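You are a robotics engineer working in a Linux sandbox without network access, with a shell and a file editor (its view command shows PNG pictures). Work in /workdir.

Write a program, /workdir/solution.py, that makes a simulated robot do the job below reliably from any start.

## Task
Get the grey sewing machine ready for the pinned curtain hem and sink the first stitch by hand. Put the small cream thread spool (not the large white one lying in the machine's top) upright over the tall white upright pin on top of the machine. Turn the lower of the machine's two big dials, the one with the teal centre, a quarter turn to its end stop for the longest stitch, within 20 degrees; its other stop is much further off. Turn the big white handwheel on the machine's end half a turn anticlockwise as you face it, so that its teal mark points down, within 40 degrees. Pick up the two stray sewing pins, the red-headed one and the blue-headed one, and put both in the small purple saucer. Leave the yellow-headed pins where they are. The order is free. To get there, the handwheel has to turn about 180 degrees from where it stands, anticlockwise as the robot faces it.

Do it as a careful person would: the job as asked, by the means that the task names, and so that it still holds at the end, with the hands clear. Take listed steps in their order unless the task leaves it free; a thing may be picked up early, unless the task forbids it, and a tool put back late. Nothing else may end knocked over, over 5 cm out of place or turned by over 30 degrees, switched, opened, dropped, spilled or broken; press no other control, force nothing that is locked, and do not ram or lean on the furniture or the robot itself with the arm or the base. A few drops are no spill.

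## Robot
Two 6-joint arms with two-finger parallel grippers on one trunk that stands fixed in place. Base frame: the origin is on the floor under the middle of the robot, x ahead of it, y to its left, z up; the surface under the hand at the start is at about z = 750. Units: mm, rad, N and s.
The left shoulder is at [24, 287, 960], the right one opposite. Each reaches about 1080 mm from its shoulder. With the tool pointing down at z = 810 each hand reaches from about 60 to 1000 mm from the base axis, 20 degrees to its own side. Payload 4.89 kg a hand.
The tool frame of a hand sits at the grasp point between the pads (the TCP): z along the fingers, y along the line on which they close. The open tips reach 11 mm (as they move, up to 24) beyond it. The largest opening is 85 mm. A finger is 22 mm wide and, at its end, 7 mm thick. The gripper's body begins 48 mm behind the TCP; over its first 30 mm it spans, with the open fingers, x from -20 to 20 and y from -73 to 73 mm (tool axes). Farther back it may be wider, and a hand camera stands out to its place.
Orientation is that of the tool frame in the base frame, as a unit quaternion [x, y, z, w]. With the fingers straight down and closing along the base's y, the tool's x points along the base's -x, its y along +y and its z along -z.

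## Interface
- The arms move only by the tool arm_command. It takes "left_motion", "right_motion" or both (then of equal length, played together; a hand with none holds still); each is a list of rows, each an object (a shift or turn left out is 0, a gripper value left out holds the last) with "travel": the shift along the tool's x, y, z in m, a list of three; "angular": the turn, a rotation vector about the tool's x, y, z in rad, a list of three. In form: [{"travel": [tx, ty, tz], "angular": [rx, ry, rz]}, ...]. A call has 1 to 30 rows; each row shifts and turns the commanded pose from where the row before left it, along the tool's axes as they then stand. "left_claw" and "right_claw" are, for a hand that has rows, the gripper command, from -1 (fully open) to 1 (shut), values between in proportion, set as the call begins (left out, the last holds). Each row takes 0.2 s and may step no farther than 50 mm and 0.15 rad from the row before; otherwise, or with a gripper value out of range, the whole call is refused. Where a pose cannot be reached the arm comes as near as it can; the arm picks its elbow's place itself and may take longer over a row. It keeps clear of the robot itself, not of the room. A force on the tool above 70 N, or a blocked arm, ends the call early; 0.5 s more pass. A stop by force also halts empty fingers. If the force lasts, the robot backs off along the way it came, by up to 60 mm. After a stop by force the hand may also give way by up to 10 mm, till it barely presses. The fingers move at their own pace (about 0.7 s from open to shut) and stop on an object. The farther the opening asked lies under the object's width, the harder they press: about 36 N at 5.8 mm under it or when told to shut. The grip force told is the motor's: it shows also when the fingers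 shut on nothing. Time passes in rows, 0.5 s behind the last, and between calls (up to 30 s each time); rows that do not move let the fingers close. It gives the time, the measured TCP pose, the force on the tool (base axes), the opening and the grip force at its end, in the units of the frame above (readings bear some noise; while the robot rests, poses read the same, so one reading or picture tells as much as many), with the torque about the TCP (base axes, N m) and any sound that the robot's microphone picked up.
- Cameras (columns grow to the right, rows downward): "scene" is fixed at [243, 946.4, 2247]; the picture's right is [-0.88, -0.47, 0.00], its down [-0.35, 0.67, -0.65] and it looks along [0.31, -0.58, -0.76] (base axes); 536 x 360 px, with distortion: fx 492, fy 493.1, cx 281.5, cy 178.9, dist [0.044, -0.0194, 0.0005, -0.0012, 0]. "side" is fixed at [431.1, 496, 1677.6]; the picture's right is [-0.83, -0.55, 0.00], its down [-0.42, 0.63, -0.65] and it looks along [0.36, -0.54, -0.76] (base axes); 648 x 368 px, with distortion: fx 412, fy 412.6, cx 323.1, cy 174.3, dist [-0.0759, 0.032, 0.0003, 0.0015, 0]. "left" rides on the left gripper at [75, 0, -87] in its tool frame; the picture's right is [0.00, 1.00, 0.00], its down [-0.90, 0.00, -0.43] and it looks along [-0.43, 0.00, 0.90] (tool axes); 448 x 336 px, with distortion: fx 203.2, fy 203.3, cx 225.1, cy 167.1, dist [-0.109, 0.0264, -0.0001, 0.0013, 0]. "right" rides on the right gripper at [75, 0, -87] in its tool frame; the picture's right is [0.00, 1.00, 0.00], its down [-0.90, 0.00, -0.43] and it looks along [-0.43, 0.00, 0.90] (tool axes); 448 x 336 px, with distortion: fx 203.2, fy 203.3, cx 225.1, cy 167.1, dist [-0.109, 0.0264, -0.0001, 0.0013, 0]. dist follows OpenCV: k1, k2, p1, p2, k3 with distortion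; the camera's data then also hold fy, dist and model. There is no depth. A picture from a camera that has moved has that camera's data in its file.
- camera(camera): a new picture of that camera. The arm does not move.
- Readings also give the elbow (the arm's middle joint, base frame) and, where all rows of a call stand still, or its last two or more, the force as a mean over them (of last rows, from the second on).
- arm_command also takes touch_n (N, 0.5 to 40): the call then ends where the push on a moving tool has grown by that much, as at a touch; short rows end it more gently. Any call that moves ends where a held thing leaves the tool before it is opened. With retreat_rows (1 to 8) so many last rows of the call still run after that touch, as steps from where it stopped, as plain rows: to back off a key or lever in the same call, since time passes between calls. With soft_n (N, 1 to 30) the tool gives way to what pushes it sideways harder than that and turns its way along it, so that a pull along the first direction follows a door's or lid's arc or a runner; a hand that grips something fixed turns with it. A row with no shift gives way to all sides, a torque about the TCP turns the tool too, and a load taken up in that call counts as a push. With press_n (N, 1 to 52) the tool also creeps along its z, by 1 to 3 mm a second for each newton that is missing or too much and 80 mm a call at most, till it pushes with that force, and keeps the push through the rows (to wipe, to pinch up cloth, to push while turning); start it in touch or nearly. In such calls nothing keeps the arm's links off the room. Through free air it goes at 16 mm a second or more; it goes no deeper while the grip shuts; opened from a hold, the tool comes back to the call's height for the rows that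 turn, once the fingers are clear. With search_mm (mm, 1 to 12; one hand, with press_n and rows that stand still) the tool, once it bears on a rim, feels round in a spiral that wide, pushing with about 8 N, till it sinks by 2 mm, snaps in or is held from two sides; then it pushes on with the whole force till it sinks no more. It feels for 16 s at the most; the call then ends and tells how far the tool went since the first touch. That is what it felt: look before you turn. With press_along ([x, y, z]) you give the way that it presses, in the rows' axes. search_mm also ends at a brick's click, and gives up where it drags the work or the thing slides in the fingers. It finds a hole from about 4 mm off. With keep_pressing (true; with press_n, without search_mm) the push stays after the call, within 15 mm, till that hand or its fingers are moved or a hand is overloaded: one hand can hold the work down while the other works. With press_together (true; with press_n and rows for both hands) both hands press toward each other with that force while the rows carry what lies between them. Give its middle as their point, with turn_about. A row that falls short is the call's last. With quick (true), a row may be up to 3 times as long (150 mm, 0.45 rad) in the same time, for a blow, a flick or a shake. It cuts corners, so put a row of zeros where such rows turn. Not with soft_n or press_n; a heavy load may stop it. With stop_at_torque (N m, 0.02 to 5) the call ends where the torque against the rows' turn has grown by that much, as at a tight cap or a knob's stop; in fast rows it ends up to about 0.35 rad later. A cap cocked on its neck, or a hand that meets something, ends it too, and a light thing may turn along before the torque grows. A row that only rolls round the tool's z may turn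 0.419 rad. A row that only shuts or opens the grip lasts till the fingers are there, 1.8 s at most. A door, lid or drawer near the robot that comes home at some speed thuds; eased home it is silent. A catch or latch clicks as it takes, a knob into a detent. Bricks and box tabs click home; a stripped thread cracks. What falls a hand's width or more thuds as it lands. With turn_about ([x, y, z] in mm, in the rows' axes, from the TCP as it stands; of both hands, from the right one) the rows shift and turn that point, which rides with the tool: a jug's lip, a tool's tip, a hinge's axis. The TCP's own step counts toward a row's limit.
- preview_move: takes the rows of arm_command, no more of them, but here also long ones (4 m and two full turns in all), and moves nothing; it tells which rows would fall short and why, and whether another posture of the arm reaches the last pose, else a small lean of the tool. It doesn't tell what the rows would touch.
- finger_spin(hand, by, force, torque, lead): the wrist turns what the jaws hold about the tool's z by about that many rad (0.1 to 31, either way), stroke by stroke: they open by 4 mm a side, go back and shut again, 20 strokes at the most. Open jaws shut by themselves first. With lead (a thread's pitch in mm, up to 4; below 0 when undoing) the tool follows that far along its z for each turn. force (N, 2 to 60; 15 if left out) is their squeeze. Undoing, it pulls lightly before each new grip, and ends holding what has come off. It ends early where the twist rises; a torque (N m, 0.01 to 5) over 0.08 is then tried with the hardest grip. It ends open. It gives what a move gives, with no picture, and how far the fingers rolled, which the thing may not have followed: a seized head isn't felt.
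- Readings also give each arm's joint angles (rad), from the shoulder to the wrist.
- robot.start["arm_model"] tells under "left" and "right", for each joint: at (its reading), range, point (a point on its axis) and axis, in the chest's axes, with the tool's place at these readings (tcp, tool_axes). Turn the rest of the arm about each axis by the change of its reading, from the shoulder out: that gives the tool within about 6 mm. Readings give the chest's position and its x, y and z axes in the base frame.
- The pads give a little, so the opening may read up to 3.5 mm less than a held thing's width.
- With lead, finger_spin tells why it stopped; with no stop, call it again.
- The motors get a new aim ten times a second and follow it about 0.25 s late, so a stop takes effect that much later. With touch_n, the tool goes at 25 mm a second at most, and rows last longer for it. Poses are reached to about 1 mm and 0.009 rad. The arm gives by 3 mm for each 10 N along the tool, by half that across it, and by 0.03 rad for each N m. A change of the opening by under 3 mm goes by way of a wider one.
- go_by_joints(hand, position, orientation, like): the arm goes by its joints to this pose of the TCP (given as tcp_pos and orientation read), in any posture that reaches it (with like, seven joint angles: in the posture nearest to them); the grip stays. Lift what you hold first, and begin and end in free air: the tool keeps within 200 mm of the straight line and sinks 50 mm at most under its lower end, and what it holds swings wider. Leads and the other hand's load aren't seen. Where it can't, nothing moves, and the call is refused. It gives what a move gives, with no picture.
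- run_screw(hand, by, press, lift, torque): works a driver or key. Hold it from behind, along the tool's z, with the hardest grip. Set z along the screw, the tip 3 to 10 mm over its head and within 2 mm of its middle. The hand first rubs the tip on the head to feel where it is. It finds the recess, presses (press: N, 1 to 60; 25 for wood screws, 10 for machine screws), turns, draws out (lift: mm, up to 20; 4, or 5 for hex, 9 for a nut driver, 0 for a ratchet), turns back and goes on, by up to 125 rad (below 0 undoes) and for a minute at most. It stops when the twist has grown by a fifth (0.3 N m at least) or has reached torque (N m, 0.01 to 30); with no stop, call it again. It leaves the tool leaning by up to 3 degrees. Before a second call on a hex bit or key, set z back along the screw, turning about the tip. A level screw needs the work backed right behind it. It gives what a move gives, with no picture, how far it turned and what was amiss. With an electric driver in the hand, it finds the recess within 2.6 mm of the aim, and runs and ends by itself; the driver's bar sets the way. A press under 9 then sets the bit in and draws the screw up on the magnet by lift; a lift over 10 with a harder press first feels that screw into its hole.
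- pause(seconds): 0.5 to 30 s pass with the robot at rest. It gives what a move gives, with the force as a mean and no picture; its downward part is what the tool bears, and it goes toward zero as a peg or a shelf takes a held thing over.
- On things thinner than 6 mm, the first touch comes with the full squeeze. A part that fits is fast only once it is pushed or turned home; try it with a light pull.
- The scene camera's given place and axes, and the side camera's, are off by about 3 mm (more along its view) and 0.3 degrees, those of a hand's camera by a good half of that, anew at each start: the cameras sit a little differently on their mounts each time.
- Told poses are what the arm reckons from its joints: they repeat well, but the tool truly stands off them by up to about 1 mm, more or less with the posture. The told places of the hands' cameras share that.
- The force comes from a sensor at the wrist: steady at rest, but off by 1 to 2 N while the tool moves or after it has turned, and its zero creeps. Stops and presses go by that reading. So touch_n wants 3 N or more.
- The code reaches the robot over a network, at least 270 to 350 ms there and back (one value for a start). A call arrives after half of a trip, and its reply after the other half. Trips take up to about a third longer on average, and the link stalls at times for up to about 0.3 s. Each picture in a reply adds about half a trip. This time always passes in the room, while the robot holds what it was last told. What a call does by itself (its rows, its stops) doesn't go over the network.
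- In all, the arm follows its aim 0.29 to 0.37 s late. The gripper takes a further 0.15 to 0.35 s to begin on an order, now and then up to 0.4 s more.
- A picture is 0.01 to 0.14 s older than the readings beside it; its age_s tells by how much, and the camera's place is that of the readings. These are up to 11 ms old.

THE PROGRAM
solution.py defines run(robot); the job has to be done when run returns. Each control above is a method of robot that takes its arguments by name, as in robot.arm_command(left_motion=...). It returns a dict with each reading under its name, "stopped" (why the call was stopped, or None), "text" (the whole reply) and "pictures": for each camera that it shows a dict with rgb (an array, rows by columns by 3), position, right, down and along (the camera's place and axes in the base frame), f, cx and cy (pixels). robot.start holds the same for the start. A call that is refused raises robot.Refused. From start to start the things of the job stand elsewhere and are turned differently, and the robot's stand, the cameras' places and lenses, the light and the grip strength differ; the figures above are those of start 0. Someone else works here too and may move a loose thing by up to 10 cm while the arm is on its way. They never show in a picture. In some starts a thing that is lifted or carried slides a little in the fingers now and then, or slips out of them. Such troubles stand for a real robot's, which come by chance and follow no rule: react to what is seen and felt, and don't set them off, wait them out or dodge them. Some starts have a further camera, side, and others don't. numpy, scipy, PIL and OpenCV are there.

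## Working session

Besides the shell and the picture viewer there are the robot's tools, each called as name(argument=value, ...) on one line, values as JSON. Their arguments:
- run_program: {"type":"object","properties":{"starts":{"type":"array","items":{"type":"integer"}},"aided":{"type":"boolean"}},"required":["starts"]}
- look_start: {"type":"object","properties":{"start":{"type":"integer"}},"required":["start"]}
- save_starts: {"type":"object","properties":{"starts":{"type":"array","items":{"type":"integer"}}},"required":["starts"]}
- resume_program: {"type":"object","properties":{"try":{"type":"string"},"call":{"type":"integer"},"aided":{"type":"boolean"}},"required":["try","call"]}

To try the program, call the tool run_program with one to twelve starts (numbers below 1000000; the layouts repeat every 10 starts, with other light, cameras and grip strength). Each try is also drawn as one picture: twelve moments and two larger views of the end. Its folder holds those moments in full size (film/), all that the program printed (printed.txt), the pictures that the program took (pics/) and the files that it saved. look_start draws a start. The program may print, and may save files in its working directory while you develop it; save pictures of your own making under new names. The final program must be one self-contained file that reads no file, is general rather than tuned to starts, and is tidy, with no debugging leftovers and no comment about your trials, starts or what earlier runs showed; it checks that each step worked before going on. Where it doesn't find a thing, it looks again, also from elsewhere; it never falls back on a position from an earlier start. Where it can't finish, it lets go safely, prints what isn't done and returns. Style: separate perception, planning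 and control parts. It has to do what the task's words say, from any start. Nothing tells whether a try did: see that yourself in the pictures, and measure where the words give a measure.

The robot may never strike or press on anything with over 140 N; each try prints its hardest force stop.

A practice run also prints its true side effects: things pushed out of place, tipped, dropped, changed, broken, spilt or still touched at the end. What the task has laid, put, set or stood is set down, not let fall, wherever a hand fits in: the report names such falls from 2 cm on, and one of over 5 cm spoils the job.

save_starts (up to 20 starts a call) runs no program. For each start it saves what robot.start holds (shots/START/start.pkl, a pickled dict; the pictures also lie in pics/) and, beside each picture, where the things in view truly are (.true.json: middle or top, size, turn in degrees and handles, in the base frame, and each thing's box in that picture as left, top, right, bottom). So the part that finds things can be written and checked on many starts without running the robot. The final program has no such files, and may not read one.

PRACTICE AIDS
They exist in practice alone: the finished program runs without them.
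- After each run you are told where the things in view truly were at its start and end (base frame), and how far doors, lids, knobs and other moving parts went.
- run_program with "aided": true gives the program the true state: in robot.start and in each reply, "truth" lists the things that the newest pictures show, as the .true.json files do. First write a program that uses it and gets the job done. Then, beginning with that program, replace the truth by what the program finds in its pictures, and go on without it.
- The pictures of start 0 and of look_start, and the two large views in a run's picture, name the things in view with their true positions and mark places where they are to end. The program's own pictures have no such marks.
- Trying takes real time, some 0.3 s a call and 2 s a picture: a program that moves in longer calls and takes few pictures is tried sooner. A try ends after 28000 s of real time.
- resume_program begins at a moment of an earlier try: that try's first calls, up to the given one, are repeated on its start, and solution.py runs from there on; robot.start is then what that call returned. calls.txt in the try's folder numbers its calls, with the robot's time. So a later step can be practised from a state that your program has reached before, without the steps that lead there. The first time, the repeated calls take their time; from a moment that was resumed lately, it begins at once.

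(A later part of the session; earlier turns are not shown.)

run_program(starts=[0,1,2,3,4,5,6,7,8,9], aided=true)

```text
start 0: the program ran to its end; ended at 138 s after 68 calls; force stops 0; side effects: none; picture: runs/006_start0/film.png
truly, at the start (base frame, mm): thread spool middle [826.0, 1.0, 778.0], turned 138.0 degrees; upright spool pin top [822.0, -282.0, 1038.0], turned 170.0 degrees; stitch length dial middle [873.0, -191.0, 883.0], turned to 150.0 degrees (shut 0.0, open 240.0); handwheel middle [778.0, -239.0, 976.0], turned to 0.0 degrees (shut 0.0, open 360.0); small saucer middle [727.0, 45.0, 757.0], turned 98.0 degrees; monitor middle [585.0, -430.0, 962.0], turned 90.0 degrees
truly, at the end (base frame, mm): thread spool middle [822.0, -282.0, 1066.0], turned 56.0 degrees; upright spool pin top [822.0, -282.0, 1038.0], turned 170.0 degrees; stitch length dial middle [873.0, -191.0, 883.0], turned to 150.0 degrees (shut 0.0, open 240.0); handwheel middle [778.0, -239.0, 976.0], turned to -0.0 degrees (shut 0.0, open 360.0); loose pin middle [730.0, 44.0, 755.0], turned 165.0 degrees; small saucer middle [727.0, 45.0, 757.0], turned 98.0 degrees; loose pin middle [730.0, 45.0, 758.0], turned 164.0 degrees; remote button one middle [673.0, -173.0, 766.0], slid to -0.0 (shut 0.0, open 2.0); remote back button middle [684.0, -187.0, 766.0], slid to -0.0 (shut 0.0, open 2.0); remote button two middle [659.0, -184.0, 766.0], slid to -0.0 (shut 0.0, open 2.0); remote control middle [675.0, -189.0, 759.0], turned -142.0 degrees; remote next button middle [670.0, -198.0, 766.0], slid to -0.0 (shut 0.0, open 2.0); remote ok button middle [694.0, -214.0, 766.0], slid to -0.0 (shut 0.0, open 2.0); remote power button middle [716.0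, -228.0, 766.0], slid to -0.0 (shut 0.0, open 2.0); pin dish middle [695.0, 315.0, 759.0], turned 90.0 degrees; red clip jaw middle [798.0, 328.0, 759.0], turned to -0.0 degrees (shut 0.0, open 32.0)
truly, parts that move: stitch length dial turns from 0 (shut) to 240 (open) degrees: 150 at the start, 150 to 150 on the way, 150 at the end; handwheel turns from 0 (shut) to 360 (open) degrees: 0 at the start, 0 to 0 on the way, -0 at the end; winder spindle turns from 0 (shut) to 360 (open) degrees: -0 at the start, -0 to -0 on the way, 0 at the end; stitch dial turns from 0 (shut) to 180 (open) degrees: 0 at the start, 0 to 0 on the way, 0 at the end; stitch width wheel turns from 0 (shut) to 100 (open) degrees: 50 at the start, 50 to 50 on the way, 50 at the end; needle position wheel turns from 0 (shut) to 100 (open) degrees: 50 at the start, 50 to 50 on the way, 50 at the end; thread tension wheel turns from 0 (shut) to 100 (open) degrees: 50 at the start, 50 to 50 on the way, 50 at the end; remote button one slides from 0 (shut) to 2 (open) mm: -0 at the start, -0 to -0 on the way, -0 at the end

start 1: the program ran to its end; ended at 147 s after 70 calls; force stops 0; side effects: none; picture: runs/006_start1/film.png
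truly, at the start (base frame, mm): thread spool middle [681.0, 14.0, 778.0], turned 91.0 degrees; upright spool pin top [722.0, -382.0, 1038.0], turned 170.0 degrees; stitch length dial middle [773.0, -291.0, 883.0], turned to 150.0 degrees (shut 0.0, open 240.0); handwheel middle [678.0, -339.0, 976.0], turned to 0.0 degrees (shut 0.0, open 360.0); small saucer middle [598.0, 104.0, 757.0], turned 163.0 degrees; monitor middle [485.0, -530.0, 962.0], turned 90.0 degrees
truly, at the end (base frame, mm): thread spool middle [722.0, -382.0, 1066.0], turned -8.0 degrees; upright spool pin top [722.0, -382.0, 1038.0], turned 170.0 degrees; stitch length dial middle [773.0, -291.0, 883.0], turned to 150.0 degrees (shut 0.0, open 240.0); handwheel middle [678.0, -339.0, 976.0], turned to -0.0 degrees (shut 0.0, open 360.0); loose pin middle [600.0, 103.0, 757.0], turned 165.0 degrees; small saucer middle [598.0, 104.0, 757.0], turned 163.0 degrees; loose pin middle [602.0, 104.0, 755.0], turned 165.0 degrees; loose pin middle [570.0, 217.0, 755.0], turned -82.0 degrees; pin dish middle [595.0, 215.0, 759.0], turned 90.0 degrees; loose pin middle [618.0, 211.0, 755.0], turned 82.0 degrees; loose pin middle [583.0, 222.0, 755.0], turned 76.0 degrees; loose pin middle [602.0, 223.0, 755.0], turned 73.0 degrees; red clip jaw middle [698.0, 228.0, 759.0], turned to -0.0 degrees (shut 0.0, open 32.0); sewing clip middle [698.0, 228.0, 754.0], turned 125.0 degrees; empty bobbin middle [635.0, 290.0, 756.0], turned 90.0 degrees; green clip jaw middle [745.0, 265.0, 759.0], turned to -0.0 degrees (shut 0.0, open 32.0)
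truly, parts that move: stitch length dial turns from 0 (shut) to 240 (open) degrees: 150 at the start, 150 to 150 on the way, 150 at the end; handwheel turns from 0 (shut) to 360 (open) degrees: 0 at the start, 0 to 0 on the way, -0 at the end; stitch dial turns from 0 (shut) to 180 (open) degrees: 0 at the start, 0 to 0 on the way, 0 at the end; stitch width wheel turns from 0 (shut) to 100 (open) degrees: 50 at the start, 50 to 50 on the way, 50 at the end; needle position wheel turns from 0 (shut) to 100 (open) degrees: 50 at the start, 50 to 50 on the way, 50 at the end; thread tension wheel turns from 0 (shut) to 100 (open) degrees: 50 at the start, 50 to 50 on the way, 50 at the end; reverse lever slides from 0 (shut) to 13 (open) mm: -0 at the start, -0 to -0 on the way, -0 at the end; winder spindle turns from 0 (shut) to 360 (open) degrees: -0 at the start, -0 to -0 on the way, 0 at the end

start 2: the program ran to its end; ended at 142 s after 68 calls; force stops 0; side effects: none; picture: runs/006_start2/film.png
truly, at the start (base frame, mm): thread spool middle [851.0, 134.0, 778.0], turned -130.0 degrees; upright spool pin top [772.0, -332.0, 1038.0], turned 170.0 degrees; stitch length dial middle [823.0, -241.0, 883.0], turned to 150.0 degrees (shut 0.0, open 240.0); handwheel middle [728.0, -289.0, 976.0], turned to 0.0 degrees (shut 0.0, open 360.0); small saucer middle [942.0, 225.0, 757.0], turned 69.0 degrees
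truly, at the end (base frame, mm): thread spool middle [772.0, -333.0, 1066.0], turned 142.0 degrees; upright spool pin top [772.0, -332.0, 1038.0], turned 170.0 degrees; stitch length dial middle [823.0, -241.0, 883.0], turned to 150.0 degrees (shut 0.0, open 240.0); handwheel middle [728.0, -289.0, 976.0], turned to 0.0 degrees (shut 0.0, open 360.0); loose pin middle [945.0, 225.0, 755.0], turned 179.0 degrees; small saucer middle [941.0, 225.0, 757.0], turned 68.0 degrees; blue fabric scrap middle [977.0, 334.0, 751.0], its own corners [[1066.0, 280.0, 751.0], [1058.0, 386.0, 751.0], [893.0, 383.0, 751.0], [900.0, 277.0, 751.0]], 100% lying open; green clip jaw middle [795.0, 315.0, 759.0], turned to -0.0 degrees (shut 0.0, open 32.0); sewing clip middle [795.0, 315.0, 754.0], turned -110.0 degrees; hem pin middle [1016.0, 41.0, 753.0], turned 180.0 degrees; red clip jaw middle [748.0, 278.0, 759.0], turned to -0.0 degrees (shut 0.0, open 32.0); striped fabric scrap middle [988.0, 467.0, 751.0], its own corners [[1068.0, 403.0, 751.0], [1077.0, 512.0, 751.0], [909.0, 528.0, 751.0], [900.0, 419.0, 751.0]], 100% lying open; blue clip jaw middle [728.0, 385.0, 759.0], turned to -0.0 degrees (shut 0.0, open 32.0); sewing clip middle [728.0, 385.0, 754.0], turned 15.0 degrees; empty bobbin middle [685.0, 340.0, 756.0], turned 90.0 degrees; hem pin middle [1016.0, -67.0, 759.0], turned 180.0 degrees
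truly, parts that move: stitch length dial turns from 0 (shut) to 240 (open) degrees: 150 at the start, 150 to 150 on the way, 150 at the end; handwheel turns from 0 (shut) to 360 (open) degrees: 0 at the start, 0 to 0 on the way, 0 at the end; stitch dial turns from 0 (shut) to 180 (open) degrees: 0 at the start, 0 to 0 on the way, 0 at the end; stitch width wheel turns from 0 (shut) to 100 (open) degrees: 50 at the start, 50 to 50 on the way, 50 at the end; needle position wheel turns from 0 (shut) to 100 (open) degrees: 50 at the start, 50 to 50 on the way, 50 at the end; thread tension wheel turns from 0 (shut) to 100 (open) degrees: 50 at the start, 50 to 50 on the way, 50 at the end; reverse lever slides from 0 (shut) to 13 (open) mm: -0 at the start, -0 to -0 on the way, -0 at the end; winder spindle turns from 0 (shut) to 360 (open) degrees: -0 at the start, -0 to -0 on the way, -0 at the end

start 3: the program ran to its end; ended at 149 s after 70 calls; force stops 0; side effects: none; picture: runs/006_start3/film.png
truly, at the start (base frame, mm): thread spool middle [850.0, -10.0, 778.0], turned -89.0 degrees; upright spool pin top [822.0, -282.0, 1038.0], turned 170.0 degrees; stitch length dial middle [873.0, -191.0, 883.0], turned to 150.0 degrees (shut 0.0, open 240.0); handwheel middle [778.0, -239.0, 976.0], turned to 0.0 degrees (shut 0.0, open 360.0); small saucer middle [771.0, 67.0, 757.0], turned -150.0 degrees
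truly, at the end (base frame, mm): thread spool middle [821.0, -283.0, 1066.0], turned -124.0 degrees; upright spool pin top [822.0, -282.0, 1038.0], turned 170.0 degrees; stitch length dial middle [873.0, -191.0, 883.0], turned to 150.0 degrees (shut 0.0, open 240.0); handwheel middle [778.0, -239.0, 976.0], turned to -0.0 degrees (shut 0.0, open 360.0); loose pin middle [766.0, 7.0, 755.0], turned 164.0 degrees; small saucer middle [762.0, 7.0, 757.0], turned -146.0 degrees; loose pin middle [765.0, 6.0, 757.0], turned 164.0 degrees; remote button one middle [673.0, -173.0, 766.0], slid to -0.0 (shut 0.0, open 2.0); remote back button middle [684.0, -187.0, 766.0], slid to -0.0 (shut 0.0, open 2.0); remote control middle [675.0, -190.0, 759.0], turned -142.0 degrees; remote ok button middle [694.0, -214.0, 766.0], slid to -0.0 (shut 0.0, open 2.0); remote power button middle [716.0, -228.0, 766.0], slid to -0.0 (shut 0.0, open 2.0); stitch dial middle [865.0, -190.0, 978.0], turned to 0.0 degrees (shut 0.0, open 180.0); sewing machine plug middle [761.0, -269.0, 790.0], turned -100.0 degrees; felt snippet middle [749.0, -301.0, 751.0], its own corners [[770.0, -314.0, 751.0], [737.0, -282.0, 751.0], [728.0, -289.0, 751.0], [762.0, -321.0, 751.0]], 100% lying open; sewing machine middle [969.0, -259.0, 922.0], turned 170.0 degrees
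truly, parts that move: stitch length dial turns from 0 (shut) to 240 (open) degrees: 150 at the start, 150 to 150 on the way, 150 at the end; handwheel turns from 0 (shut) to 360 (open) degrees: 0 at the start, 0 to 0 on the way, -0 at the end; monitor power button slides from 0 (shut) to 2 (open) mm: -0 at the start, -0 to -0 on the way, -0 at the end; winder spindle turns from 0 (shut) to 360 (open) degrees: -0 at the start, -0 to -0 on the way, 0 at the end; stitch dial turns from 0 (shut) to 180 (open) degrees: 0 at the start, 0 to 0 on the way, 0 at the end; stitch width wheel turns from 0 (shut) to 100 (open) degrees: 50 at the start, 50 to 50 on the way, 50 at the end; power switch turns from -14 (shut) to 14 (open) degrees: 14 at the start, 14 to 14 on the way, 14 at the end; needle position wheel turns from 0 (shut) to 100 (open) degrees: 50 at the start, 50 to 50 on the way, 50 at the end

start 4: the program ran to its end; ended at 114 s after 56 calls; force stops 0; side effects: none; picture: runs/006_start4/film.png
truly, at the start (base frame, mm): thread spool middle [900.0, 200.0, 778.0], turned 48.0 degrees; upright spool pin top [822.0, -282.0, 1038.0], turned 170.0 degrees; stitch length dial middle [873.0, -191.0, 883.0], turned to 150.0 degrees (shut 0.0, open 240.0); handwheel middle [778.0, -239.0, 976.0], turned to 0.0 degrees (shut 0.0, open 360.0); small saucer middle [742.0, 144.0, 757.0], turned -125.0 degrees; monitor middle [585.0, -430.0, 962.0], turned 90.0 degrees; monitor power button middle [415.0, -395.0, 888.0], slid to -0.0 (shut 0.0, open 2.0)
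truly, at the end (base frame, mm): thread spool middle [880.0, 287.0, 778.0], turned 51.0 degrees; upright spool pin top [822.0, -282.0, 1038.0], turned 170.0 degrees; stitch length dial middle [873.0, -191.0, 883.0], turned to 150.0 degrees (shut 0.0, open 240.0); handwheel middle [778.0, -239.0, 976.0], turned to 0.0 degrees (shut 0.0, open 360.0); small saucer middle [741.0, 144.0, 757.0], turned -123.0 degrees; loose pin middle [745.0, 143.0, 758.0], turned 166.0 degrees; loose pin middle [718.0, 311.0, 755.0], turned 82.0 degrees; pin dish middle [695.0, 315.0, 759.0], turned 90.0 degrees; loose pin middle [670.0, 318.0, 755.0], turned -82.0 degrees; red clip jaw middle [798.0, 328.0, 759.0], turned to -0.0 degrees (shut 0.0, open 32.0); loose pin middle [701.0, 324.0, 755.0], turned 73.0 degrees; sewing clip middle [798.0, 328.0, 754.0], turned 125.0 degrees; loose pin middle [682.0, 322.0, 755.0], turned 76.0 degrees; green clip jaw middle [845.0, 365.0, 759.0], turned to -0.0 degrees (shut 0.0, open 32.0); sewing clip middle [845.0, 366.0, 754.0], turned -110.0 degrees; empty bobbin middle [735.0, 390.0, 756.0], turned 90.0 degrees
truly, parts that move: stitch length dial turns from 0 (shut) to 240 (open) degrees: 150 at the start, 150 to 150 on the way, 150 at the end; handwheel turns from 0 (shut) to 360 (open) degrees: 0 at the start, 0 to 0 on the way, 0 at the end; monitor power button slides from 0 (shut) to 2 (open) mm: -0 at the start, -0 to -0 on the way, -0 at the end; winder spindle turns from 0 (shut) to 360 (open) degrees: -0 at the start, -0 to -0 on the way, -0 at the end; stitch dial turns from 0 (shut) to 180 (open) degrees: 0 at the start, 0 to 0 on the way, 0 at the end; stitch width wheel turns from 0 (shut) to 100 (open) degrees: 50 at the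 start, 50 to 50 on the way, 50 at the end; needle position wheel turns from 0 (shut) to 100 (open) degrees: 50 at the start, 50 to 50 on the way, 50 at the end; thread tension wheel turns from 0 (shut) to 100 (open) degrees: 50 at the start, 50 to 50 on the way, 50 at the end

start 5: the program ran to its end; ended at 160 s after 71 calls; force stops 0; side effects: none; picture: runs/006_start5/film.png
truly, at the start (base frame, mm): thread spool middle [876.0, 120.0, 778.0], turned 111.0 degrees; upright spool pin top [822.0, -282.0, 1038.0], turned 170.0 degrees; stitch length dial middle [873.0, -191.0, 883.0], turned to 150.0 degrees (shut 0.0, open 240.0); handwheel middle [778.0, -239.0, 976.0], turned to 0.0 degrees (shut 0.0, open 360.0); small saucer middle [704.0, -24.0, 757.0], turned 172.0 degrees; monitor middle [585.0, -430.0, 962.0], turned 90.0 degrees; monitor power button middle [415.0, -395.0, 888.0], slid to -0.0 (shut 0.0, open 2.0)
truly, at the end (base frame, mm): thread spool middle [822.0, -282.0, 1066.0], turned 21.0 degrees; upright spool pin top [822.0, -282.0, 1038.0], turned 170.0 degrees; stitch length dial middle [873.0, -191.0, 883.0], turned to 150.0 degrees (shut 0.0, open 240.0); handwheel middle [778.0, -239.0, 976.0], turned to 0.0 degrees (shut 0.0, open 360.0); loose pin middle [691.0, -36.0, 756.0], turned -51.0 degrees; small saucer middle [704.0, -24.0, 757.0], turned 171.0 degrees; loose pin middle [708.0, -26.0, 755.0], turned 149.0 degrees; remote button one middle [673.0, -173.0, 766.0], slid to -0.0 (shut 0.0, open 2.0); remote back button middle [684.0, -187.0, 766.0], slid to -0.0 (shut 0.0, open 2.0); remote button two middle [659.0, -184.0, 766.0], slid to -0.0 (shut 0.0, open 2.0); remote control middle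 [675.0, -189.0, 759.0], turned -142.0 degrees; remote next button middle [670.0, -198.0, 766.0], slid to -0.0 (shut 0.0, open 2.0); remote ok button middle [694.0, -214.0, 766.0], slid to -0.0 (shut 0.0, open 2.0); sewing machine plug middle [762.0, -269.0, 790.0], turned -100.0 degrees; stitch dial middle [865.0, -189.0, 978.0], turned to 0.0 degrees (shut 0.0, open 180.0); felt snippet middle [749.0, -301.0, 751.0], its own corners [[770.0, -313.0, 751.0], [737.0, -281.0, 751.0], [728.0, -289.0, 751.0], [762.0, -321.0, 751.0]], 100% lying open
truly, parts that move: stitch length dial turns from 0 (shut) to 240 (open) degrees: 150 at the start, 150 to 150 on the way, 150 at the end; handwheel turns from 0 (shut) to 360 (open) degrees: 0 at the start, 0 to 0 on the way, 0 at the end; monitor power button slides from 0 (shut) to 2 (open) mm: -0 at the start, -0 to -0 on the way, -0 at the end; winder spindle turns from 0 (shut) to 360 (open) degrees: -0 at the start, -0 to -0 on the way, -0 at the end; stitch dial turns from 0 (shut) to 180 (open) degrees: 0 at the start, 0 to 0 on the way, 0 at the end; stitch width wheel turns from 0 (shut) to 100 (open) degrees: 50 at the start, 50 to 50 on the way, 50 at the end; needle position wheel turns from 0 (shut) to 100 (open) degrees: 50 at the start, 50 to 50 on the way, 50 at the end; thread tension wheel turns from 0 (shut) to 100 (open) degrees: 50 at the start, 50 to 50 on the way, 50 at the end

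start 6: the program ran to its end; ended at 151 s after 72 calls; force stops 0; side effects: none; picture: runs/006_start6/film.png
truly, at the start (base frame, mm): thread spool middle [799.0, 120.0, 778.0], turned 153.0 degrees; upright spool pin top [822.0, -282.0, 1038.0], turned 170.0 degrees; stitch length dial middle [873.0, -191.0, 883.0], turned to 150.0 degrees (shut 0.0, open 240.0); handwheel middle [778.0, -239.0, 976.0], turned to 0.0 degrees (shut 0.0, open 360.0); small saucer middle [710.0, -33.0, 757.0], turned 14.0 degrees; monitor middle [585.0, -430.0, 962.0], turned 90.0 degrees; monitor power button middle [415.0, -395.0, 888.0], slid to -0.0 (shut 0.0, open 2.0); winder spindle middle [828.0, -234.0, 1043.0], turned to -0.0 degrees (shut 0.0, open 360.0)
truly, at the end (base frame, mm): thread spool middle [822.0, -282.0, 1066.0], turned 53.0 degrees; upright spool pin top [822.0, -282.0, 1038.0], turned 170.0 degrees; stitch length dial middle [873.0, -191.0, 883.0], turned to 150.0 degrees (shut 0.0, open 240.0); handwheel middle [778.0, -239.0, 976.0], turned to -0.0 degrees (shut 0.0, open 360.0); loose pin middle [712.0, -36.0, 757.0], turned 149.0 degrees; small saucer middle [709.0, -33.0, 757.0], turned 16.0 degrees; loose pin middle [711.0, -34.0, 755.0], turned 152.0 degrees; remote button one middle [673.0, -173.0, 766.0], slid to -0.0 (shut 0.0, open 2.0); remote back button middle [684.0, -187.0, 766.0], slid to -0.0 (shut 0.0, open 2.0); remote button two middle [659.0, -184.0, 766.0], slid to -0.0 (shut 0.0, open 2.0); remote control middle [675.0, -190.0, 759.0], turned -142.0 degrees; remote next button middle [670.0, -198.0, 766.0], slid to -0.0 (shut 0.0, open 2.0); remote ok button middle [694.0, -214.0, 766.0], slid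 to -0.0 (shut 0.0, open 2.0); sewing machine plug middle [762.0, -269.0, 790.0], turned -100.0 degrees; stitch dial middle [865.0, -190.0, 978.0], turned to 0.0 degrees (shut 0.0, open 180.0); felt snippet middle [749.0, -301.0, 751.0], its own corners [[770.0, -314.0, 751.0], [737.0, -282.0, 751.0], [728.0, -289.0, 751.0], [762.0, -321.0, 751.0]], 100% lying open
truly, parts that move: stitch length dial turns from 0 (shut) to 240 (open) degrees: 150 at the start, 150 to 150 on the way, 150 at the end; handwheel turns from 0 (shut) to 360 (open) degrees: 0 at the start, 0 to 0 on the way, -0 at the end; monitor power button slides from 0 (shut) to 2 (open) mm: -0 at the start, -0 to -0 on the way, -0 at the end; winder spindle turns from 0 (shut) to 360 (open) degrees: -0 at the start, -0 to -0 on the way, 0 at the end; stitch dial turns from 0 (shut) to 180 (open) degrees: 0 at the start, 0 to 0 on the way, 0 at the end; stitch width wheel turns from 0 (shut) to 100 (open) degrees: 50 at the start, 50 to 50 on the way, 50 at the end; needle position wheel turns from 0 (shut) to 100 (open) degrees: 50 at the start, 50 to 50 on the way, 50 at the end; thread tension wheel turns from 0 (shut) to 100 (open) degrees: 50 at the start, 50 to 50 on the way, 50 at the end

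start 7: the program ran to its end; ended at 145 s after 70 calls; force stops 0; side effects: none; picture: runs/006_start7/film.png
truly, at the start (base frame, mm): thread spool middle [859.0, 66.0, 778.0], turned -145.0 degrees; upright spool pin top [872.0, -282.0, 1038.0], turned 170.0 degrees; stitch length dial middle [923.0, -191.0, 883.0], turned to 150.0 degrees (shut 0.0, open 240.0); handwheel middle [828.0, -239.0, 976.0], turned to 0.0 degrees (shut 0.0, open 360.0); small saucer middle [948.0, 118.0, 757.0], turned 62.0 degrees; monitor middle [635.0, -430.0, 962.0], turned 90.0 degrees; monitor power button middle [465.0, -395.0, 888.0], slid to -0.0 (shut 0.0, open 2.0)
truly, at the end (base frame, mm): thread spool middle [871.0, -282.0, 1066.0], turned 128.0 degrees; upright spool pin top [872.0, -282.0, 1038.0], turned 170.0 degrees; stitch length dial middle [923.0, -191.0, 883.0], turned to 150.0 degrees (shut 0.0, open 240.0); handwheel middle [828.0, -239.0, 976.0], turned to 0.0 degrees (shut 0.0, open 360.0); loose pin middle [951.0, 120.0, 755.0], turned 161.0 degrees; small saucer middle [946.0, 118.0, 757.0], turned 64.0 degrees; loose pin middle [950.0, 116.0, 755.0], turned 167.0 degrees; red clip jaw middle [848.0, 328.0, 759.0], turned to -0.0 degrees (shut 0.0, open 32.0); sewing clip middle [848.0, 328.0, 754.0], turned 125.0 degrees; green clip jaw middle [895.0, 365.0, 759.0], turned to -0.0 degrees (shut 0.0, open 32.0); sewing clip middle [895.0, 365.0, 754.0], turned -110.0 degrees; pin dish middle [745.0, 315.0, 759.0], turned 90.0 degrees; blue fabric scrap middle [1077.0, 384.0, 751.0], its own corners [[1166.0, 330.0, 751.0], [1158.0, 436.0, 751.0], [993.0, 433.0, 751.0], [1000.0, 327.0, 751.0]], 100% lying open; empty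 bobbin middle [785.0, 390.0, 756.0], turned 90.0 degrees; blue clip jaw middle [828.0, 435.0, 759.0], turned to -0.0 degrees (shut 0.0, open 32.0); pinned curtain middle [1178.0, -94.0, 700.0], its own corners [[1117.0, -356.0, 838.0], [1145.0, 211.0, 750.0], [1227.0, 152.0, 448.0], [1181.0, -400.0, 540.0]], 31% lying open
truly, parts that move: stitch length dial turns from 0 (shut) to 240 (open) degrees: 150 at the start, 150 to 150 on the way, 150 at the end; handwheel turns from 0 (shut) to 360 (open) degrees: 0 at the start, 0 to 0 on the way, 0 at the end; monitor power button slides from 0 (shut) to 2 (open) mm: -0 at the start, -0 to -0 on the way, -0 at the end; winder spindle turns from 0 (shut) to 360 (open) degrees: -0 at the start, -0 to -0 on the way, -0 at the end; stitch dial turns from 0 (shut) to 180 (open) degrees: 0 at the start, 0 to 0 on the way, 0 at the end; stitch width wheel turns from 0 (shut) to 100 (open) degrees: 50 at the start, 50 to 50 on the way, 50 at the end; power switch turns from -14 (shut) to 14 (open) degrees: 14 at the start, 14 to 14 on the way, 14 at the end; needle position wheel turns from 0 (shut) to 100 (open) degrees: 50 at the start, 50 to 50 on the way, 50 at the end

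start 8: the program ran to its end; ended at 141 s after 70 calls; force stops 0; side effects: none; picture: runs/006_start8/film.png
truly, at the start (base frame, mm): thread spool middle [831.0, -44.0, 778.0], turned -77.0 degrees; upright spool pin top [772.0, -332.0, 1038.0], turned 170.0 degrees; stitch length dial middle [823.0, -241.0, 883.0], turned to 150.0 degrees (shut 0.0, open 240.0); handwheel middle [728.0, -289.0, 976.0], turned to 0.0 degrees (shut 0.0, open 360.0); small saucer middle [745.0, 46.0, 757.0], turned -84.0 degrees
truly, at the end (base frame, mm): thread spool middle [772.0, -332.0, 1066.0], turned -112.0 degrees; upright spool pin top [772.0, -332.0, 1038.0], turned 170.0 degrees; stitch length dial middle [823.0, -241.0, 883.0], turned to 150.0 degrees (shut 0.0, open 240.0); handwheel middle [728.0, -289.0, 976.0], turned to -0.0 degrees (shut 0.0, open 360.0); loose pin middle [745.0, 46.0, 755.0], turned 165.0 degrees; small saucer middle [743.0, 46.0, 757.0], turned -84.0 degrees; loose pin middle [745.0, 28.0, 755.0], turned -167.0 degrees; red clip jaw middle [748.0, 278.0, 759.0], turned to -0.0 degrees (shut 0.0, open 32.0); sewing clip middle [748.0, 278.0, 754.0], turned 125.0 degrees; pin dish middle [645.0, 265.0, 759.0], turned 90.0 degrees; green clip jaw middle [795.0, 315.0, 759.0], turned to -0.0 degrees (shut 0.0, open 32.0); sewing clip middle [795.0, 315.0, 754.0], turned -110.0 degrees; empty bobbin middle [685.0, 340.0, 756.0], turned 90.0 degrees; remote control middle [625.0, -240.0, 759.0], turned -142.0 degrees; stitch dial middle [815.0, -240.0, 978.0], turned to 0.0 degrees (shut 0.0, open 180.0); blue clip jaw middle [728.0, 385.0, 759.0], turned to -0.0 degrees (shut 0.0, open 32.0)
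truly, parts that move: stitch length dial turns from 0 (shut) to 240 (open) degrees: 150 at the start, 150 to 150 on the way, 150 at the end; handwheel turns from 0 (shut) to 360 (open) degrees: 0 at the start, 0 to 0 on the way, -0 at the end; winder spindle turns from 0 (shut) to 360 (open) degrees: -0 at the start, -0 to -0 on the way, -0 at the end; stitch dial turns from 0 (shut) to 180 (open) degrees: 0 at the start, 0 to 0 on the way, 0 at the end; stitch width wheel turns from 0 (shut) to 100 (open) degrees: 50 at the start, 50 to 50 on the way, 50 at the end; power switch turns from -14 (shut) to 14 (open) degrees: 14 at the start, 14 to 14 on the way, 14 at the end; needle position wheel turns from 0 (shut) to 100 (open) degrees: 50 at the start, 50 to 50 on the way, 50 at the end; remote button one slides from 0 (shut) to 2 (open) mm: -0 at the start, -0 to -0 on the way, -0 at the end

start 9: the program ran to its end; ended at 139 s after 68 calls; force stops 0; side effects: none; picture: runs/006_start9/film.png
truly, at the start (base frame, mm): thread spool middle [716.0, 179.0, 778.0], turned 138.0 degrees; upright spool pin top [822.0, -332.0, 1038.0], turned 170.0 degrees; stitch length dial middle [873.0, -241.0, 883.0], turned to 150.0 degrees (shut 0.0, open 240.0); handwheel middle [778.0, -289.0, 976.0], turned to 0.0 degrees (shut 0.0, open 360.0); small saucer middle [921.0, 132.0, 757.0], turned -158.0 degrees; monitor middle [585.0, -480.0, 962.0], turned 90.0 degrees; winder spindle middle [828.0, -284.0, 1043.0], turned to -0.0 degrees (shut 0.0, open 360.0); stitch width wheel middle [871.0, -286.0, 1022.0], turned to 50.0 degrees (shut 0.0, open 100.0); monitor power button middle [415.0, -445.0, 888.0], slid to -0.0 (shut 0.0, open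 2.0); stitch dial middle [865.0, -240.0, 978.0], turned to 0.0 degrees (shut 0.0, open 180.0)
truly, at the end (base frame, mm): thread spool middle [821.0, -333.0, 1066.0], turned 37.0 degrees; upright spool pin top [822.0, -332.0, 1038.0], turned 170.0 degrees; stitch length dial middle [873.0, -241.0, 883.0], turned to 150.0 degrees (shut 0.0, open 240.0); handwheel middle [778.0, -289.0, 976.0], turned to 0.0 degrees (shut 0.0, open 360.0); loose pin middle [924.0, 132.0, 755.0], turned 164.0 degrees; small saucer middle [920.0, 133.0, 757.0], turned -159.0 degrees; loose pin middle [856.0, 136.0, 751.0], turned 157.0 degrees; red clip jaw middle [798.0, 278.0, 759.0], turned to -0.0 degrees (shut 0.0, open 32.0); green clip jaw middle [845.0, 315.0, 759.0], turned to -0.0 degrees (shut 0.0, open 32.0); sewing clip middle [845.0, 315.0, 754.0], turned -110.0 degrees; blue fabric scrap middle [1027.0, 334.0, 751.0], its own corners [[1116.0, 280.0, 751.0], [1108.0, 386.0, 751.0], [943.0, 383.0, 751.0], [950.0, 277.0, 751.0]], 100% lying open; pin dish middle [695.0, 265.0, 759.0], turned 90.0 degrees; empty bobbin middle [735.0, 340.0, 756.0], turned 90.0 degrees; blue clip jaw middle [778.0, 385.0, 759.0], turned to -0.0 degrees (shut 0.0, open 32.0); bobbin middle [693.0, 375.0, 760.0], turned 90.0 degrees; bobbin middle [668.0, 375.0, 760.0], turned 90.0 degrees
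truly, parts that move: stitch length dial turns from 0 (shut) to 240 (open) degrees: 150 at the start, 150 to 150 on the way, 150 at the end; handwheel turns from 0 (shut) to 360 (open) degrees: 0 at the start, 0 to 0 on the way, 0 at the end; winder spindle turns from 0 (shut) to 360 (open) degrees: -0 at the start, -0 to -0 on the way, -0 at the end; stitch width wheel turns from 0 (shut) to 100 (open) degrees: 50 at the start, 50 to 50 on the way, 50 at the end; monitor power button slides from 0 (shut) to 2 (open) mm: -0 at the start, -0 to -0 on the way, -0 at the end; stitch dial turns from 0 (shut) to 180 (open) degrees: 0 at the start, 0 to 0 on the way, 0 at the end; power switch turns from -14 (shut) to 14 (open) degrees: 14 at the start, 14 to 14 on the way, 14 at the end; needle position wheel turns from 0 (shut) to 100 (open) degrees: 50 at the start, 50 to 50 on the way, 50 at the end
```

```bash
cd /workdir; for n in 0 1 2 3 4 5 6 7 8 9; do echo "== $n"; grep -h "^offset\|^stuck\|^after\|^pins\|^tilt\|^touch\|^LOST\|left the\|thud\|sound" runs/006_start$n/log.txt | cut -c1-260; done
```

```text
== 0
offset [ 1.   1.7 -0. ] 2.0
stuck [ 1.00914439  1.7951193  57.3       ]
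after [-0.89085561  0.5951193  -0.2       ]
pins [([801.0, 224.0, 751.0], 138.0), ([762.0, 179.0, 751.0], -51.0)]
tilt 0.0 cost 5.082448708279793
touch [ 0.7 -0.5 -0.6]
tilt 8.537736462515939e-07 cost 6.834726241897059
touch [-0.6 -0.2 -0.4]
== 1
offset [-0.3  1.  -0. ] 1.0
stuck [ 0.18115331  0.68907202 29.2       ]
after [ 0.68115331  0.48907202 -0.4       ]
pins [([705.0, 103.0, 751.0], 24.0), ([804.0, 153.0, 751.0], -140.0)]
tilt 0.0 cost 6.886842979746149
touch [ 0.6  0.6 -0.5]
tilt 8.537736462515939e-07 cost 5.308911259937048
touch [ 0.4 -0.1 -0.7]
== 2
offset [ 0.6 -1.4 -0. ] 1.5000000000000002
stuck [ 0.32224975 -1.27245313 37.7       ]
after [ 0.82224975 -0.17245313 -0.5       ]
pins [([832.0, 225.0, 751.0], 148.0), ([714.0, 146.0, 751.0], -177.0)]
tilt 0.0 cost 4.907177878381212
touch [-0.3 -0.5  0.1]
tilt 8.537736462515939e-07 cost 4.68099397393731
touch [-0.1 -0.1  0.1]
64 135.8 left 9 {} [691.2, 144.5, 819.7] F [-0.6, 1.2, 0.3] T [-0.2, -0.07, -0.01] w 0.0 28.4 1 (left hand): the held thing left the tool 
LOST stopped in row 1 (left hand): the held thing left the tool; the commanded pose is now the measured one
== 3
offset [-1.5 -0.1 -0. ] 1.5
stuck [-1.00991281 -0.35746931 45.6       ]
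after [-0.80991281 -0.45746931 -0.3       ]
pins [([828.0, 254.0, 751.0], -100.0), ([772.0, 225.0, 751.0], 136.0)]
tilt 0.0 cost 5.880773365786766
touch [-0.3 -0.4 -0.2]
tilt 0.0 cost 5.117069285550054
touch [ 0.4 -0.1 -0.2]
== 4
pins [([872.0, 122.0, 751.0], 111.0), ([833.0, 227.0, 751.0], 83.0)]
tilt 8.537736462515939e-07 cost 5.444763622672202
touch [-0.8 -0.2 -0.2]
tilt 0.0 cost 6.060237078839357
touch [-0.1  0.3 -0.3]
== 5
offset [-1.3  1.5 -0. ] 2.0
stuck [-1.0321984   1.08450844 53.3       ]
after [ 0.2678016   0.08450844 -1.        ]
pins [([764.0, 180.0, 751.0], -37.0), ([805.0, 264.0, 751.0], -9.0)]
tilt 0.0 cost 7.071154199593872
touch [-0.1  0.3 -0.2]
tilt 0.0 cost 7.536548728536685
touch [ 0.3 -0.4 -0.3]
== 6
offset [ 1.6 -1.2 -0. ] 2.0
stuck [ 0.94235214 -1.92375636 49.        ]
after [-0.55764786 -0.82375636  0.4       ]
pins [([841.0, 212.0, 751.0], -127.0), ([757.0, 175.0, 751.0], -101.0)]
tilt 8.537736462515939e-07 cost 5.979630921199539
touch [ 0.1 -0.3 -0.4]
tilt 0.0 cost 5.425828714653008
touch [ 0.4  0.6 -0.5]
== 7
offset [-1.7 -2.5 -0. ] 3.0
stuck [-2.61567947 -2.60817583 57.        ]
after [-0.31567947 -0.90817583 -2.3       ]
pins [([841.0, 182.0, 751.0], -98.0), ([906.0, 282.0, 751.0], -66.0)]
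tilt 0.0 cost 6.0041950471196825
touch [ 0.3 -0.4  0.1]
tilt 0.0 cost 6.432383211666062
touch [-0.1  0.6  0. ]
== 8
offset [ 0.2  1.5 -0. ] 1.5
stuck [ 0.46130686  1.69757568 56.9       ]
after [-0.03869314  0.19757568 -0.5       ]
pins [([805.0, 194.0, 751.0], 73.0), ([694.0, 157.0, 751.0], 86.0)]
tilt 0.0 cost 6.1888249992321445
touch [ 0.4 -0.5  0.1]
tilt 8.537736462515939e-07 cost 5.891548611079186
touch [0.2 0.3 0. ]
== 9
offset [ 1.  -2.8 -0. ] 3.0000000000000004
stuck [ 0.96707735 -2.62547626 57.        ]
after [-0.73292265  0.17452374 -0.1       ]
pins [([836.0, 92.0, 751.0], 111.0), ([775.0, 146.0, 751.0], 149.0)]
tilt 8.537736462515939e-07 cost 5.400621809526505
touch [ 0.  -0.3  0.1]
tilt 0.0 cost 4.7749415765895735
touch [-0.3 -0.3  0.2]
64 134.8 left 6 {} [899.0, 137.8, 830.2] F [-0.2, -0.1, -0.8] T [0.01, -0.03, 0.0] w 0.0 15.0 6 (left hand): the held thing left the tool 
LOST stopped in row 6 (left hand): the held thing left the tool; the commanded pose is now the measured one
```

```bash
cd /workdir && for n in 5 9; do echo "== $n"; sed -n '/^pins/,$p' runs/006_start$n/log.txt | grep -v "route" | sed 's/(.spool[^)]*),\?//' | cut -c1-210; done
```

```text
== 5
pins [([764.0, 180.0, 751.0], -37.0), ([805.0, 264.0, 751.0], -9.0)]
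38 102.6 left 9 {'left_claw': -1.0} [705.9, -25.4, 822.7] F [0.5, -0.7, -0.4] T [0.07, 0.11, -0.01] w 85.2 0.1  
# saucer 39
39 camera left [ ('aucer', [704.0, -24.0, 757.0], 172.0, 0)]
40 105.3 left 7 {'left_claw': -1.0} [785.0, 166.8, 809.4] F [0.0, -0.9, -0.3] T [0.11, -0.01, -0.01] w 85.2 0.1  
# pintop 41
41 camera left [ ('e pin', [805.0, 264.0, 751.0], -9.0, 2), ('aucer', [704.0, -24.0, 757.0], 172.0, 0), ('e pin', [764.0, 180.0, 751.0], -37.0, 2)]
42 111.3 left 23 {'left_claw': 0.58} [782.6, 165.3, 818.6] F [1.4, 2.1, 1.5] T [-0.17, 0.13, 0.09] w 18.0 0.1  
# pinpre 43
43 camera left [ ('e pin', [805.0, 264.0, 751.0], -9.0, 2), ('aucer', [704.0, -24.0, 757.0], 172.0, 0), ('e pin', [764.0, 180.0, 751.0], -37.0, 2)]
tilt 0.0 cost 7.071154199593872
44 113.1 left 2 {} [782.6, 165.9, 779.1] F [1.2, 1.7, 1.3] T [-0.14, 0.1, 0.1] w 18.0 0.1  
45 115.3 left 9 {'touch_n': 3} [782.7, 166.2, 774.3] F [-0.1, -0.1, 1.3] T [0.02, -0.02, 0.0] w 18.0 0.1 7 (left hand): the force on the tool changed by as much as was asked 
touch [-0.1  0.3 -0.2]
46 116.4 left 1 {} [782.7, 166.2, 774.3] F [-0.1, -0.1, 0.7] T [0.04, -0.02, -0.01] w 18.0 0.0  
47 118.2 left 1 {'left_claw': 1.0} [782.7, 166.2, 774.3] F [0.0, 0.3, 0.7] T [-0.03, 0.0, 0.0] w 3.6 18.7  
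48 119.9 left 4 {} [782.5, 166.1, 819.3] F [-0.4, 0.2, -0.3] T [-0.03, -0.06, -0.02] w 3.6 18.9  
49 125.8 left 25 {} [692.3, -17.2, 830.8] F [-2.1, -2.3, -1.9] T [0.2, -0.18, -0.14] w 3.6 18.6  
# oversaucer 50
50 camera left [ ('aucer', [704.0, -24.0, 757.0], 172.0, 0), ('e pin', [711.0, -28.0, 806.0], 150.0, 7)]
51 129.0 left 9 {'touch_n': 3} [689.1, -15.5, 786.0] F [0.1, -0.4, 0.2] T [0.06, -0.01, 0.02] w 3.6 18.4  
52 130.5 left 1 {'left_claw': 0.67} [689.1, -15.4, 785.9] F [0.1, -0.3, 0.1] T [0.04, 0.01, 0.01] w 13.9 0.1  
53 132.1 left 3 {} [692.2, -17.3, 830.9] F [0.4, 0.2, -0.4] T [-0.03, 0.05, -0.01] w 13.9 0.1  
54 133.8 left 1 {'left_claw': -1.0} [705.8, -25.5, 823.6] F [0.5, 0.3, -0.7] T [-0.04, 0.06, -0.01] w 85.2 0.1  
# saucer 55
55 camera left [ ('aucer', [704.0, -24.0, 757.0], 172.0, 0), ('e pin', [708.0, -26.0, 755.0], 150.0, 2)]
56 137.2 left 10 {'left_claw': -1.0} [829.2, 260.4, 808.3] F [0.9, 0.0, -0.4] T [0.02, 0.1, 0.01] w 85.2 0.1  
# pintop 57
57 camera left [ ('e pin', [805.0, 264.0, 751.0], -9.0, 2), ('aucer', [704.0, -24.0, 757.0], 172.0, 0)]
58 139.4 left 1 {'left_claw': 0.58} [827.6, 260.2, 819.2] F [0.5, 0.9, 0.0] T [-0.11, 0.04, 0.01] w 18.5 0.0  
# pinpre 59
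59 camera left [ ('e pin', [805.0, 264.0, 751.0], -9.0, 2), ('aucer', [704.0, -24.0, 757.0], 172.0, 0)]
tilt 0.0 cost 7.536548728536685
60 141.2 left 2 {} [828.8, 260.1, 779.4] F [0.6, 0.6, 0.5] T [-0.06, 0.05, 0.04] w 18.5 0.1  
61 143.7 left 9 {'touch_n': 3} [828.5, 259.9, 774.2] F [-0.1, 0.0, 0.8] T [0.02, 0.03, 0.01] w 18.5 0.1 9 (left hand): the force on the tool changed by as much as was asked 
touch [ 0.3 -0.4 -0.3]
62 144.8 left 1 {} [828.5, 260.0, 774.2] F [0.2, -0.3, 0.2] T [0.04, 0.04, 0.01] w 18.5 0.0  
63 146.3 left 1 {'left_claw': 1.0} [828.5, 259.9, 774.2] F [0.0, -0.3, -0.3] T [0.05, 0.0, 0.0] w 3.6 18.4  
64 148.1 left 4 {} [828.1, 260.8, 819.9] F [-0.2, -0.5, 0.0] T [0.07, -0.03, -0.03] w 3.6 18.4  
65 151.1 left 10 {} [716.5, -32.1, 831.2] F [-0.5, -0.3, -0.7] T [0.05, -0.05, -0.02] w 3.6 19.2  
# oversaucer 66
66 camera left [ ('e pin', [697.0, -21.0, 806.0], -30.0, 7), ('aucer', [704.0, -24.0, 757.0], 172.0, 0), ('e pin', [708.0, -26.0, 755.0], 150.0, 2)]
67 154.2 left 9 {'touch_n': 3} [719.7, -34.4, 785.7] F [0.4, -0.3, 0.2] T [0.04, 0.06, 0.02] w 3.6 18.8  
68 155.9 left 1 {'left_claw': 0.67} [719.6, -34.3, 786.5] F [0.5, -0.5, 0.4] T [0.07, 0.08, 0.0] w 13.9 0.1  
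69 157.5 left 3 {} [716.0, -32.0, 831.3] F [0.3, 0.0, 0.2] T [-0.01, 0.05, -0.03] w 13.9 0.3  
70 159.4 left 2 {'left_claw': -1.0} [705.8, -25.4, 823.3] F [-0.1, -0.3, 0.2] T [0.04, -0.02, 0.0] w 85.2 0.0  
# saucer 71
71 camera left [ ('e pin', [691.0, -35.0, 755.0], -50.0, 163), ('aucer', [704.0, -24.0, 757.0], 171.0, 0), ('e pin', [708.0, -26.0, 755.0], 149.0, 2)]
== 9
pins [([836.0, 92.0, 751.0], 111.0), ([775.0, 146.0, 751.0], 149.0)]
37 89.6 left 4 {'left_claw': -1.0} [922.8, 130.1, 823.2] F [-0.4, 0.7, 0.1] T [-0.12, -0.04, -0.02] w 85.2 0.0  
# saucer 38
38 camera left [ ('e pin', [836.0, 92.0, 751.0], 111.0, 2), ('aucer', [921.0, 132.0, 757.0], -158.0, 0)]
39 92.2 left 5 {'left_claw': -1.0} [835.7, 107.4, 809.5] F [-0.4, 0.7, 0.8] T [-0.09, -0.04, -0.01] w 85.2 0.0  
# pintop 40
40 camera left [ ('e pin', [836.0, 92.0, 751.0], 111.0, 2), ('aucer', [921.0, 132.0, 757.0], -158.0, 0), ('e pin', [775.0, 146.0, 751.0], 149.0, 2)]
41 95.3 left 7 {'left_claw': 0.58} [828.0, 114.2, 819.7] F [-0.9, 1.7, 1.1] T [-0.24, -0.12, -0.02] w 18.5 0.0  
# pinpre 42
42 camera left [ ('e pin', [836.0, 92.0, 751.0], 111.0, 2), ('aucer', [921.0, 132.0, 757.0], -158.0, 0), ('e pin', [775.0, 146.0, 751.0], 149.0, 2)]
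tilt 8.537736462515939e-07 cost 5.400621809526505
43 97.5 left 3 {} [827.5, 113.5, 779.3] F [-1.2, 1.6, 1.5] T [-0.24, -0.17, 0.0] w 18.5 0.0  
44 99.9 left 9 {'touch_n': 3} [827.6, 113.6, 774.6] F [0.4, 0.1, 0.3] T [-0.01, 0.05, 0.0] w 18.5 0.1 8 (left hand): the force on the tool changed by as much as was asked 
touch [ 0.  -0.3  0.1]
45 101.4 left 1 {} [827.7, 113.6, 774.6] F [0.3, 0.0, 0.2] T [0.0, 0.04, 0.01] w 18.5 0.0  
46 103.2 left 1 {'left_claw': 1.0} [827.7, 113.6, 774.6] F [0.2, 0.0, -0.3] T [-0.01, 0.02, -0.01] w 3.5 17.1  
47 105.1 left 4 {} [827.0, 114.1, 819.3] F [-0.1, 0.1, -0.3] T [0.01, -0.02, -0.01] w 3.5 16.9  
48 107.8 left 8 {} [901.7, 137.4, 829.6] F [0.9, -0.6, -1.4] T [0.1, 0.13, 0.0] w 3.5 17.2  
# oversaucer 49
49 camera left [ ('e pin', [924.0, 131.0, 806.0], 165.0, 2), ('aucer', [921.0, 132.0, 757.0], -158.0, 0), ('e pin', [775.0, 146.0, 751.0], 149.0, 2)]
50 111.5 left 10 {'touch_n': 3} [901.9, 137.9, 784.8] F [0.2, 0.0, 0.2] T [0.0, 0.03, 0.01] w 3.5 16.6  
51 113.5 left 1 {'left_claw': 0.67} [901.9, 137.8, 784.9] F [0.3, -0.1, 0.9] T [-0.01, 0.03, 0.0] w 14.0 0.0  
52 115.2 left 3 {} [902.4, 137.5, 829.4] F [0.0, 0.0, 0.0] T [0.0, 0.0, -0.01] w 14.0 0.1  
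53 117.3 left 2 {'left_claw': -1.0} [921.6, 132.1, 823.6] F [-0.4, 0.3, 0.6] T [-0.06, -0.04, 0.0] w 85.2 0.0  
# saucer 54
54 camera left [ ('e pin', [924.0, 132.0, 755.0], 164.0, 2), ('aucer', [920.0, 133.0, 757.0], -159.0, 0)]
55 120.6 left 8 {'left_claw': -1.0} [764.8, 153.2, 809.8] F [0.2, 0.4, 0.5] T [-0.04, 0.04, 0.0] w 84.8 0.0  
# pintop 56
56 camera left [ ('aucer', [920.0, 133.0, 757.0], -159.0, 0), ('e pin', [775.0, 146.0, 751.0], 149.0, 2)]
57 122.6 left 2 {'left_claw': 0.58} [755.8, 157.5, 819.4] F [0.0, 0.7, 0.2] T [-0.1, 0.01, 0.0] w 18.5 0.0  
# pinpre 58
58 camera left [ ('aucer', [920.0, 133.0, 757.0], -159.0, 0), ('e pin', [775.0, 146.0, 751.0], 149.0, 2)]
tilt 0.0 cost 4.7749415765895735
59 124.8 left 2 {} [754.7, 158.2, 779.0] F [-0.4, 0.3, 0.3] T [-0.04, -0.05, 0.01] w 18.5 0.1  
60 127.2 left 9 {'touch_n': 3} [754.6, 157.8, 774.7] F [-0.2, 0.0, 0.4] T [-0.03, -0.04, 0.01] w 18.5 0.1 8 (left hand): the force on the tool changed by as much as was asked 
touch [-0.3 -0.3  0.2]
61 128.4 left 1 {} [754.6, 157.8, 774.7] F [-0.1, 0.2, 0.2] T [-0.05, 0.0, 0.01] w 18.5 0.2  
62 130.3 left 1 {'left_claw': 1.0} [754.6, 157.9, 774.8] F [-0.2, 0.1, 0.3] T [-0.03, -0.03, 0.0] w 3.5 16.5  
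63 132.2 left 4 {} [754.9, 158.8, 819.3] F [-0.6, 0.1, -1.0] T [-0.02, -0.09, -0.01] w 3.5 17.1  
64 134.8 left 6 {} [899.0, 137.8, 830.2] F [-0.2, -0.1, -0.8] T [0.01, -0.03, 0.0] w 0.0 15.0 6 (left hand): the held thing left the tool 
LOST stopped in row 6 (left hand): the held thing left the tool; the commanded pose is now the measured one
# lost 65
65 camera left [ ('e pin', [924.0, 132.0, 755.0], 164.0, 2), ('aucer', [920.0, 133.0, 757.0], -159.0, 0), ('e pin', [856.0, 136.0, 751.0], 157.0, 2)]
66 137.1 left 3 {} [898.8, 137.7, 870.4] F [0.0, -0.4, -0.6] T [0.05, 0.01, -0.02] w 0.0 15.7  
67 138.7 left 2 {'left_claw': -1.0} [921.9, 132.2, 822.7] F [-0.1, -0.3, -1.4] T [0.05, -0.02, 0.0] w 85.2 0.0  
# saucer 68
68 camera left [ ('e pin', [924.0, 132.0, 755.0], 164.0, 2), ('aucer', [920.0, 133.0, 757.0], -159.0, 0), ('e pin', [856.0, 136.0, 751.0], 157.0, 2)]
```

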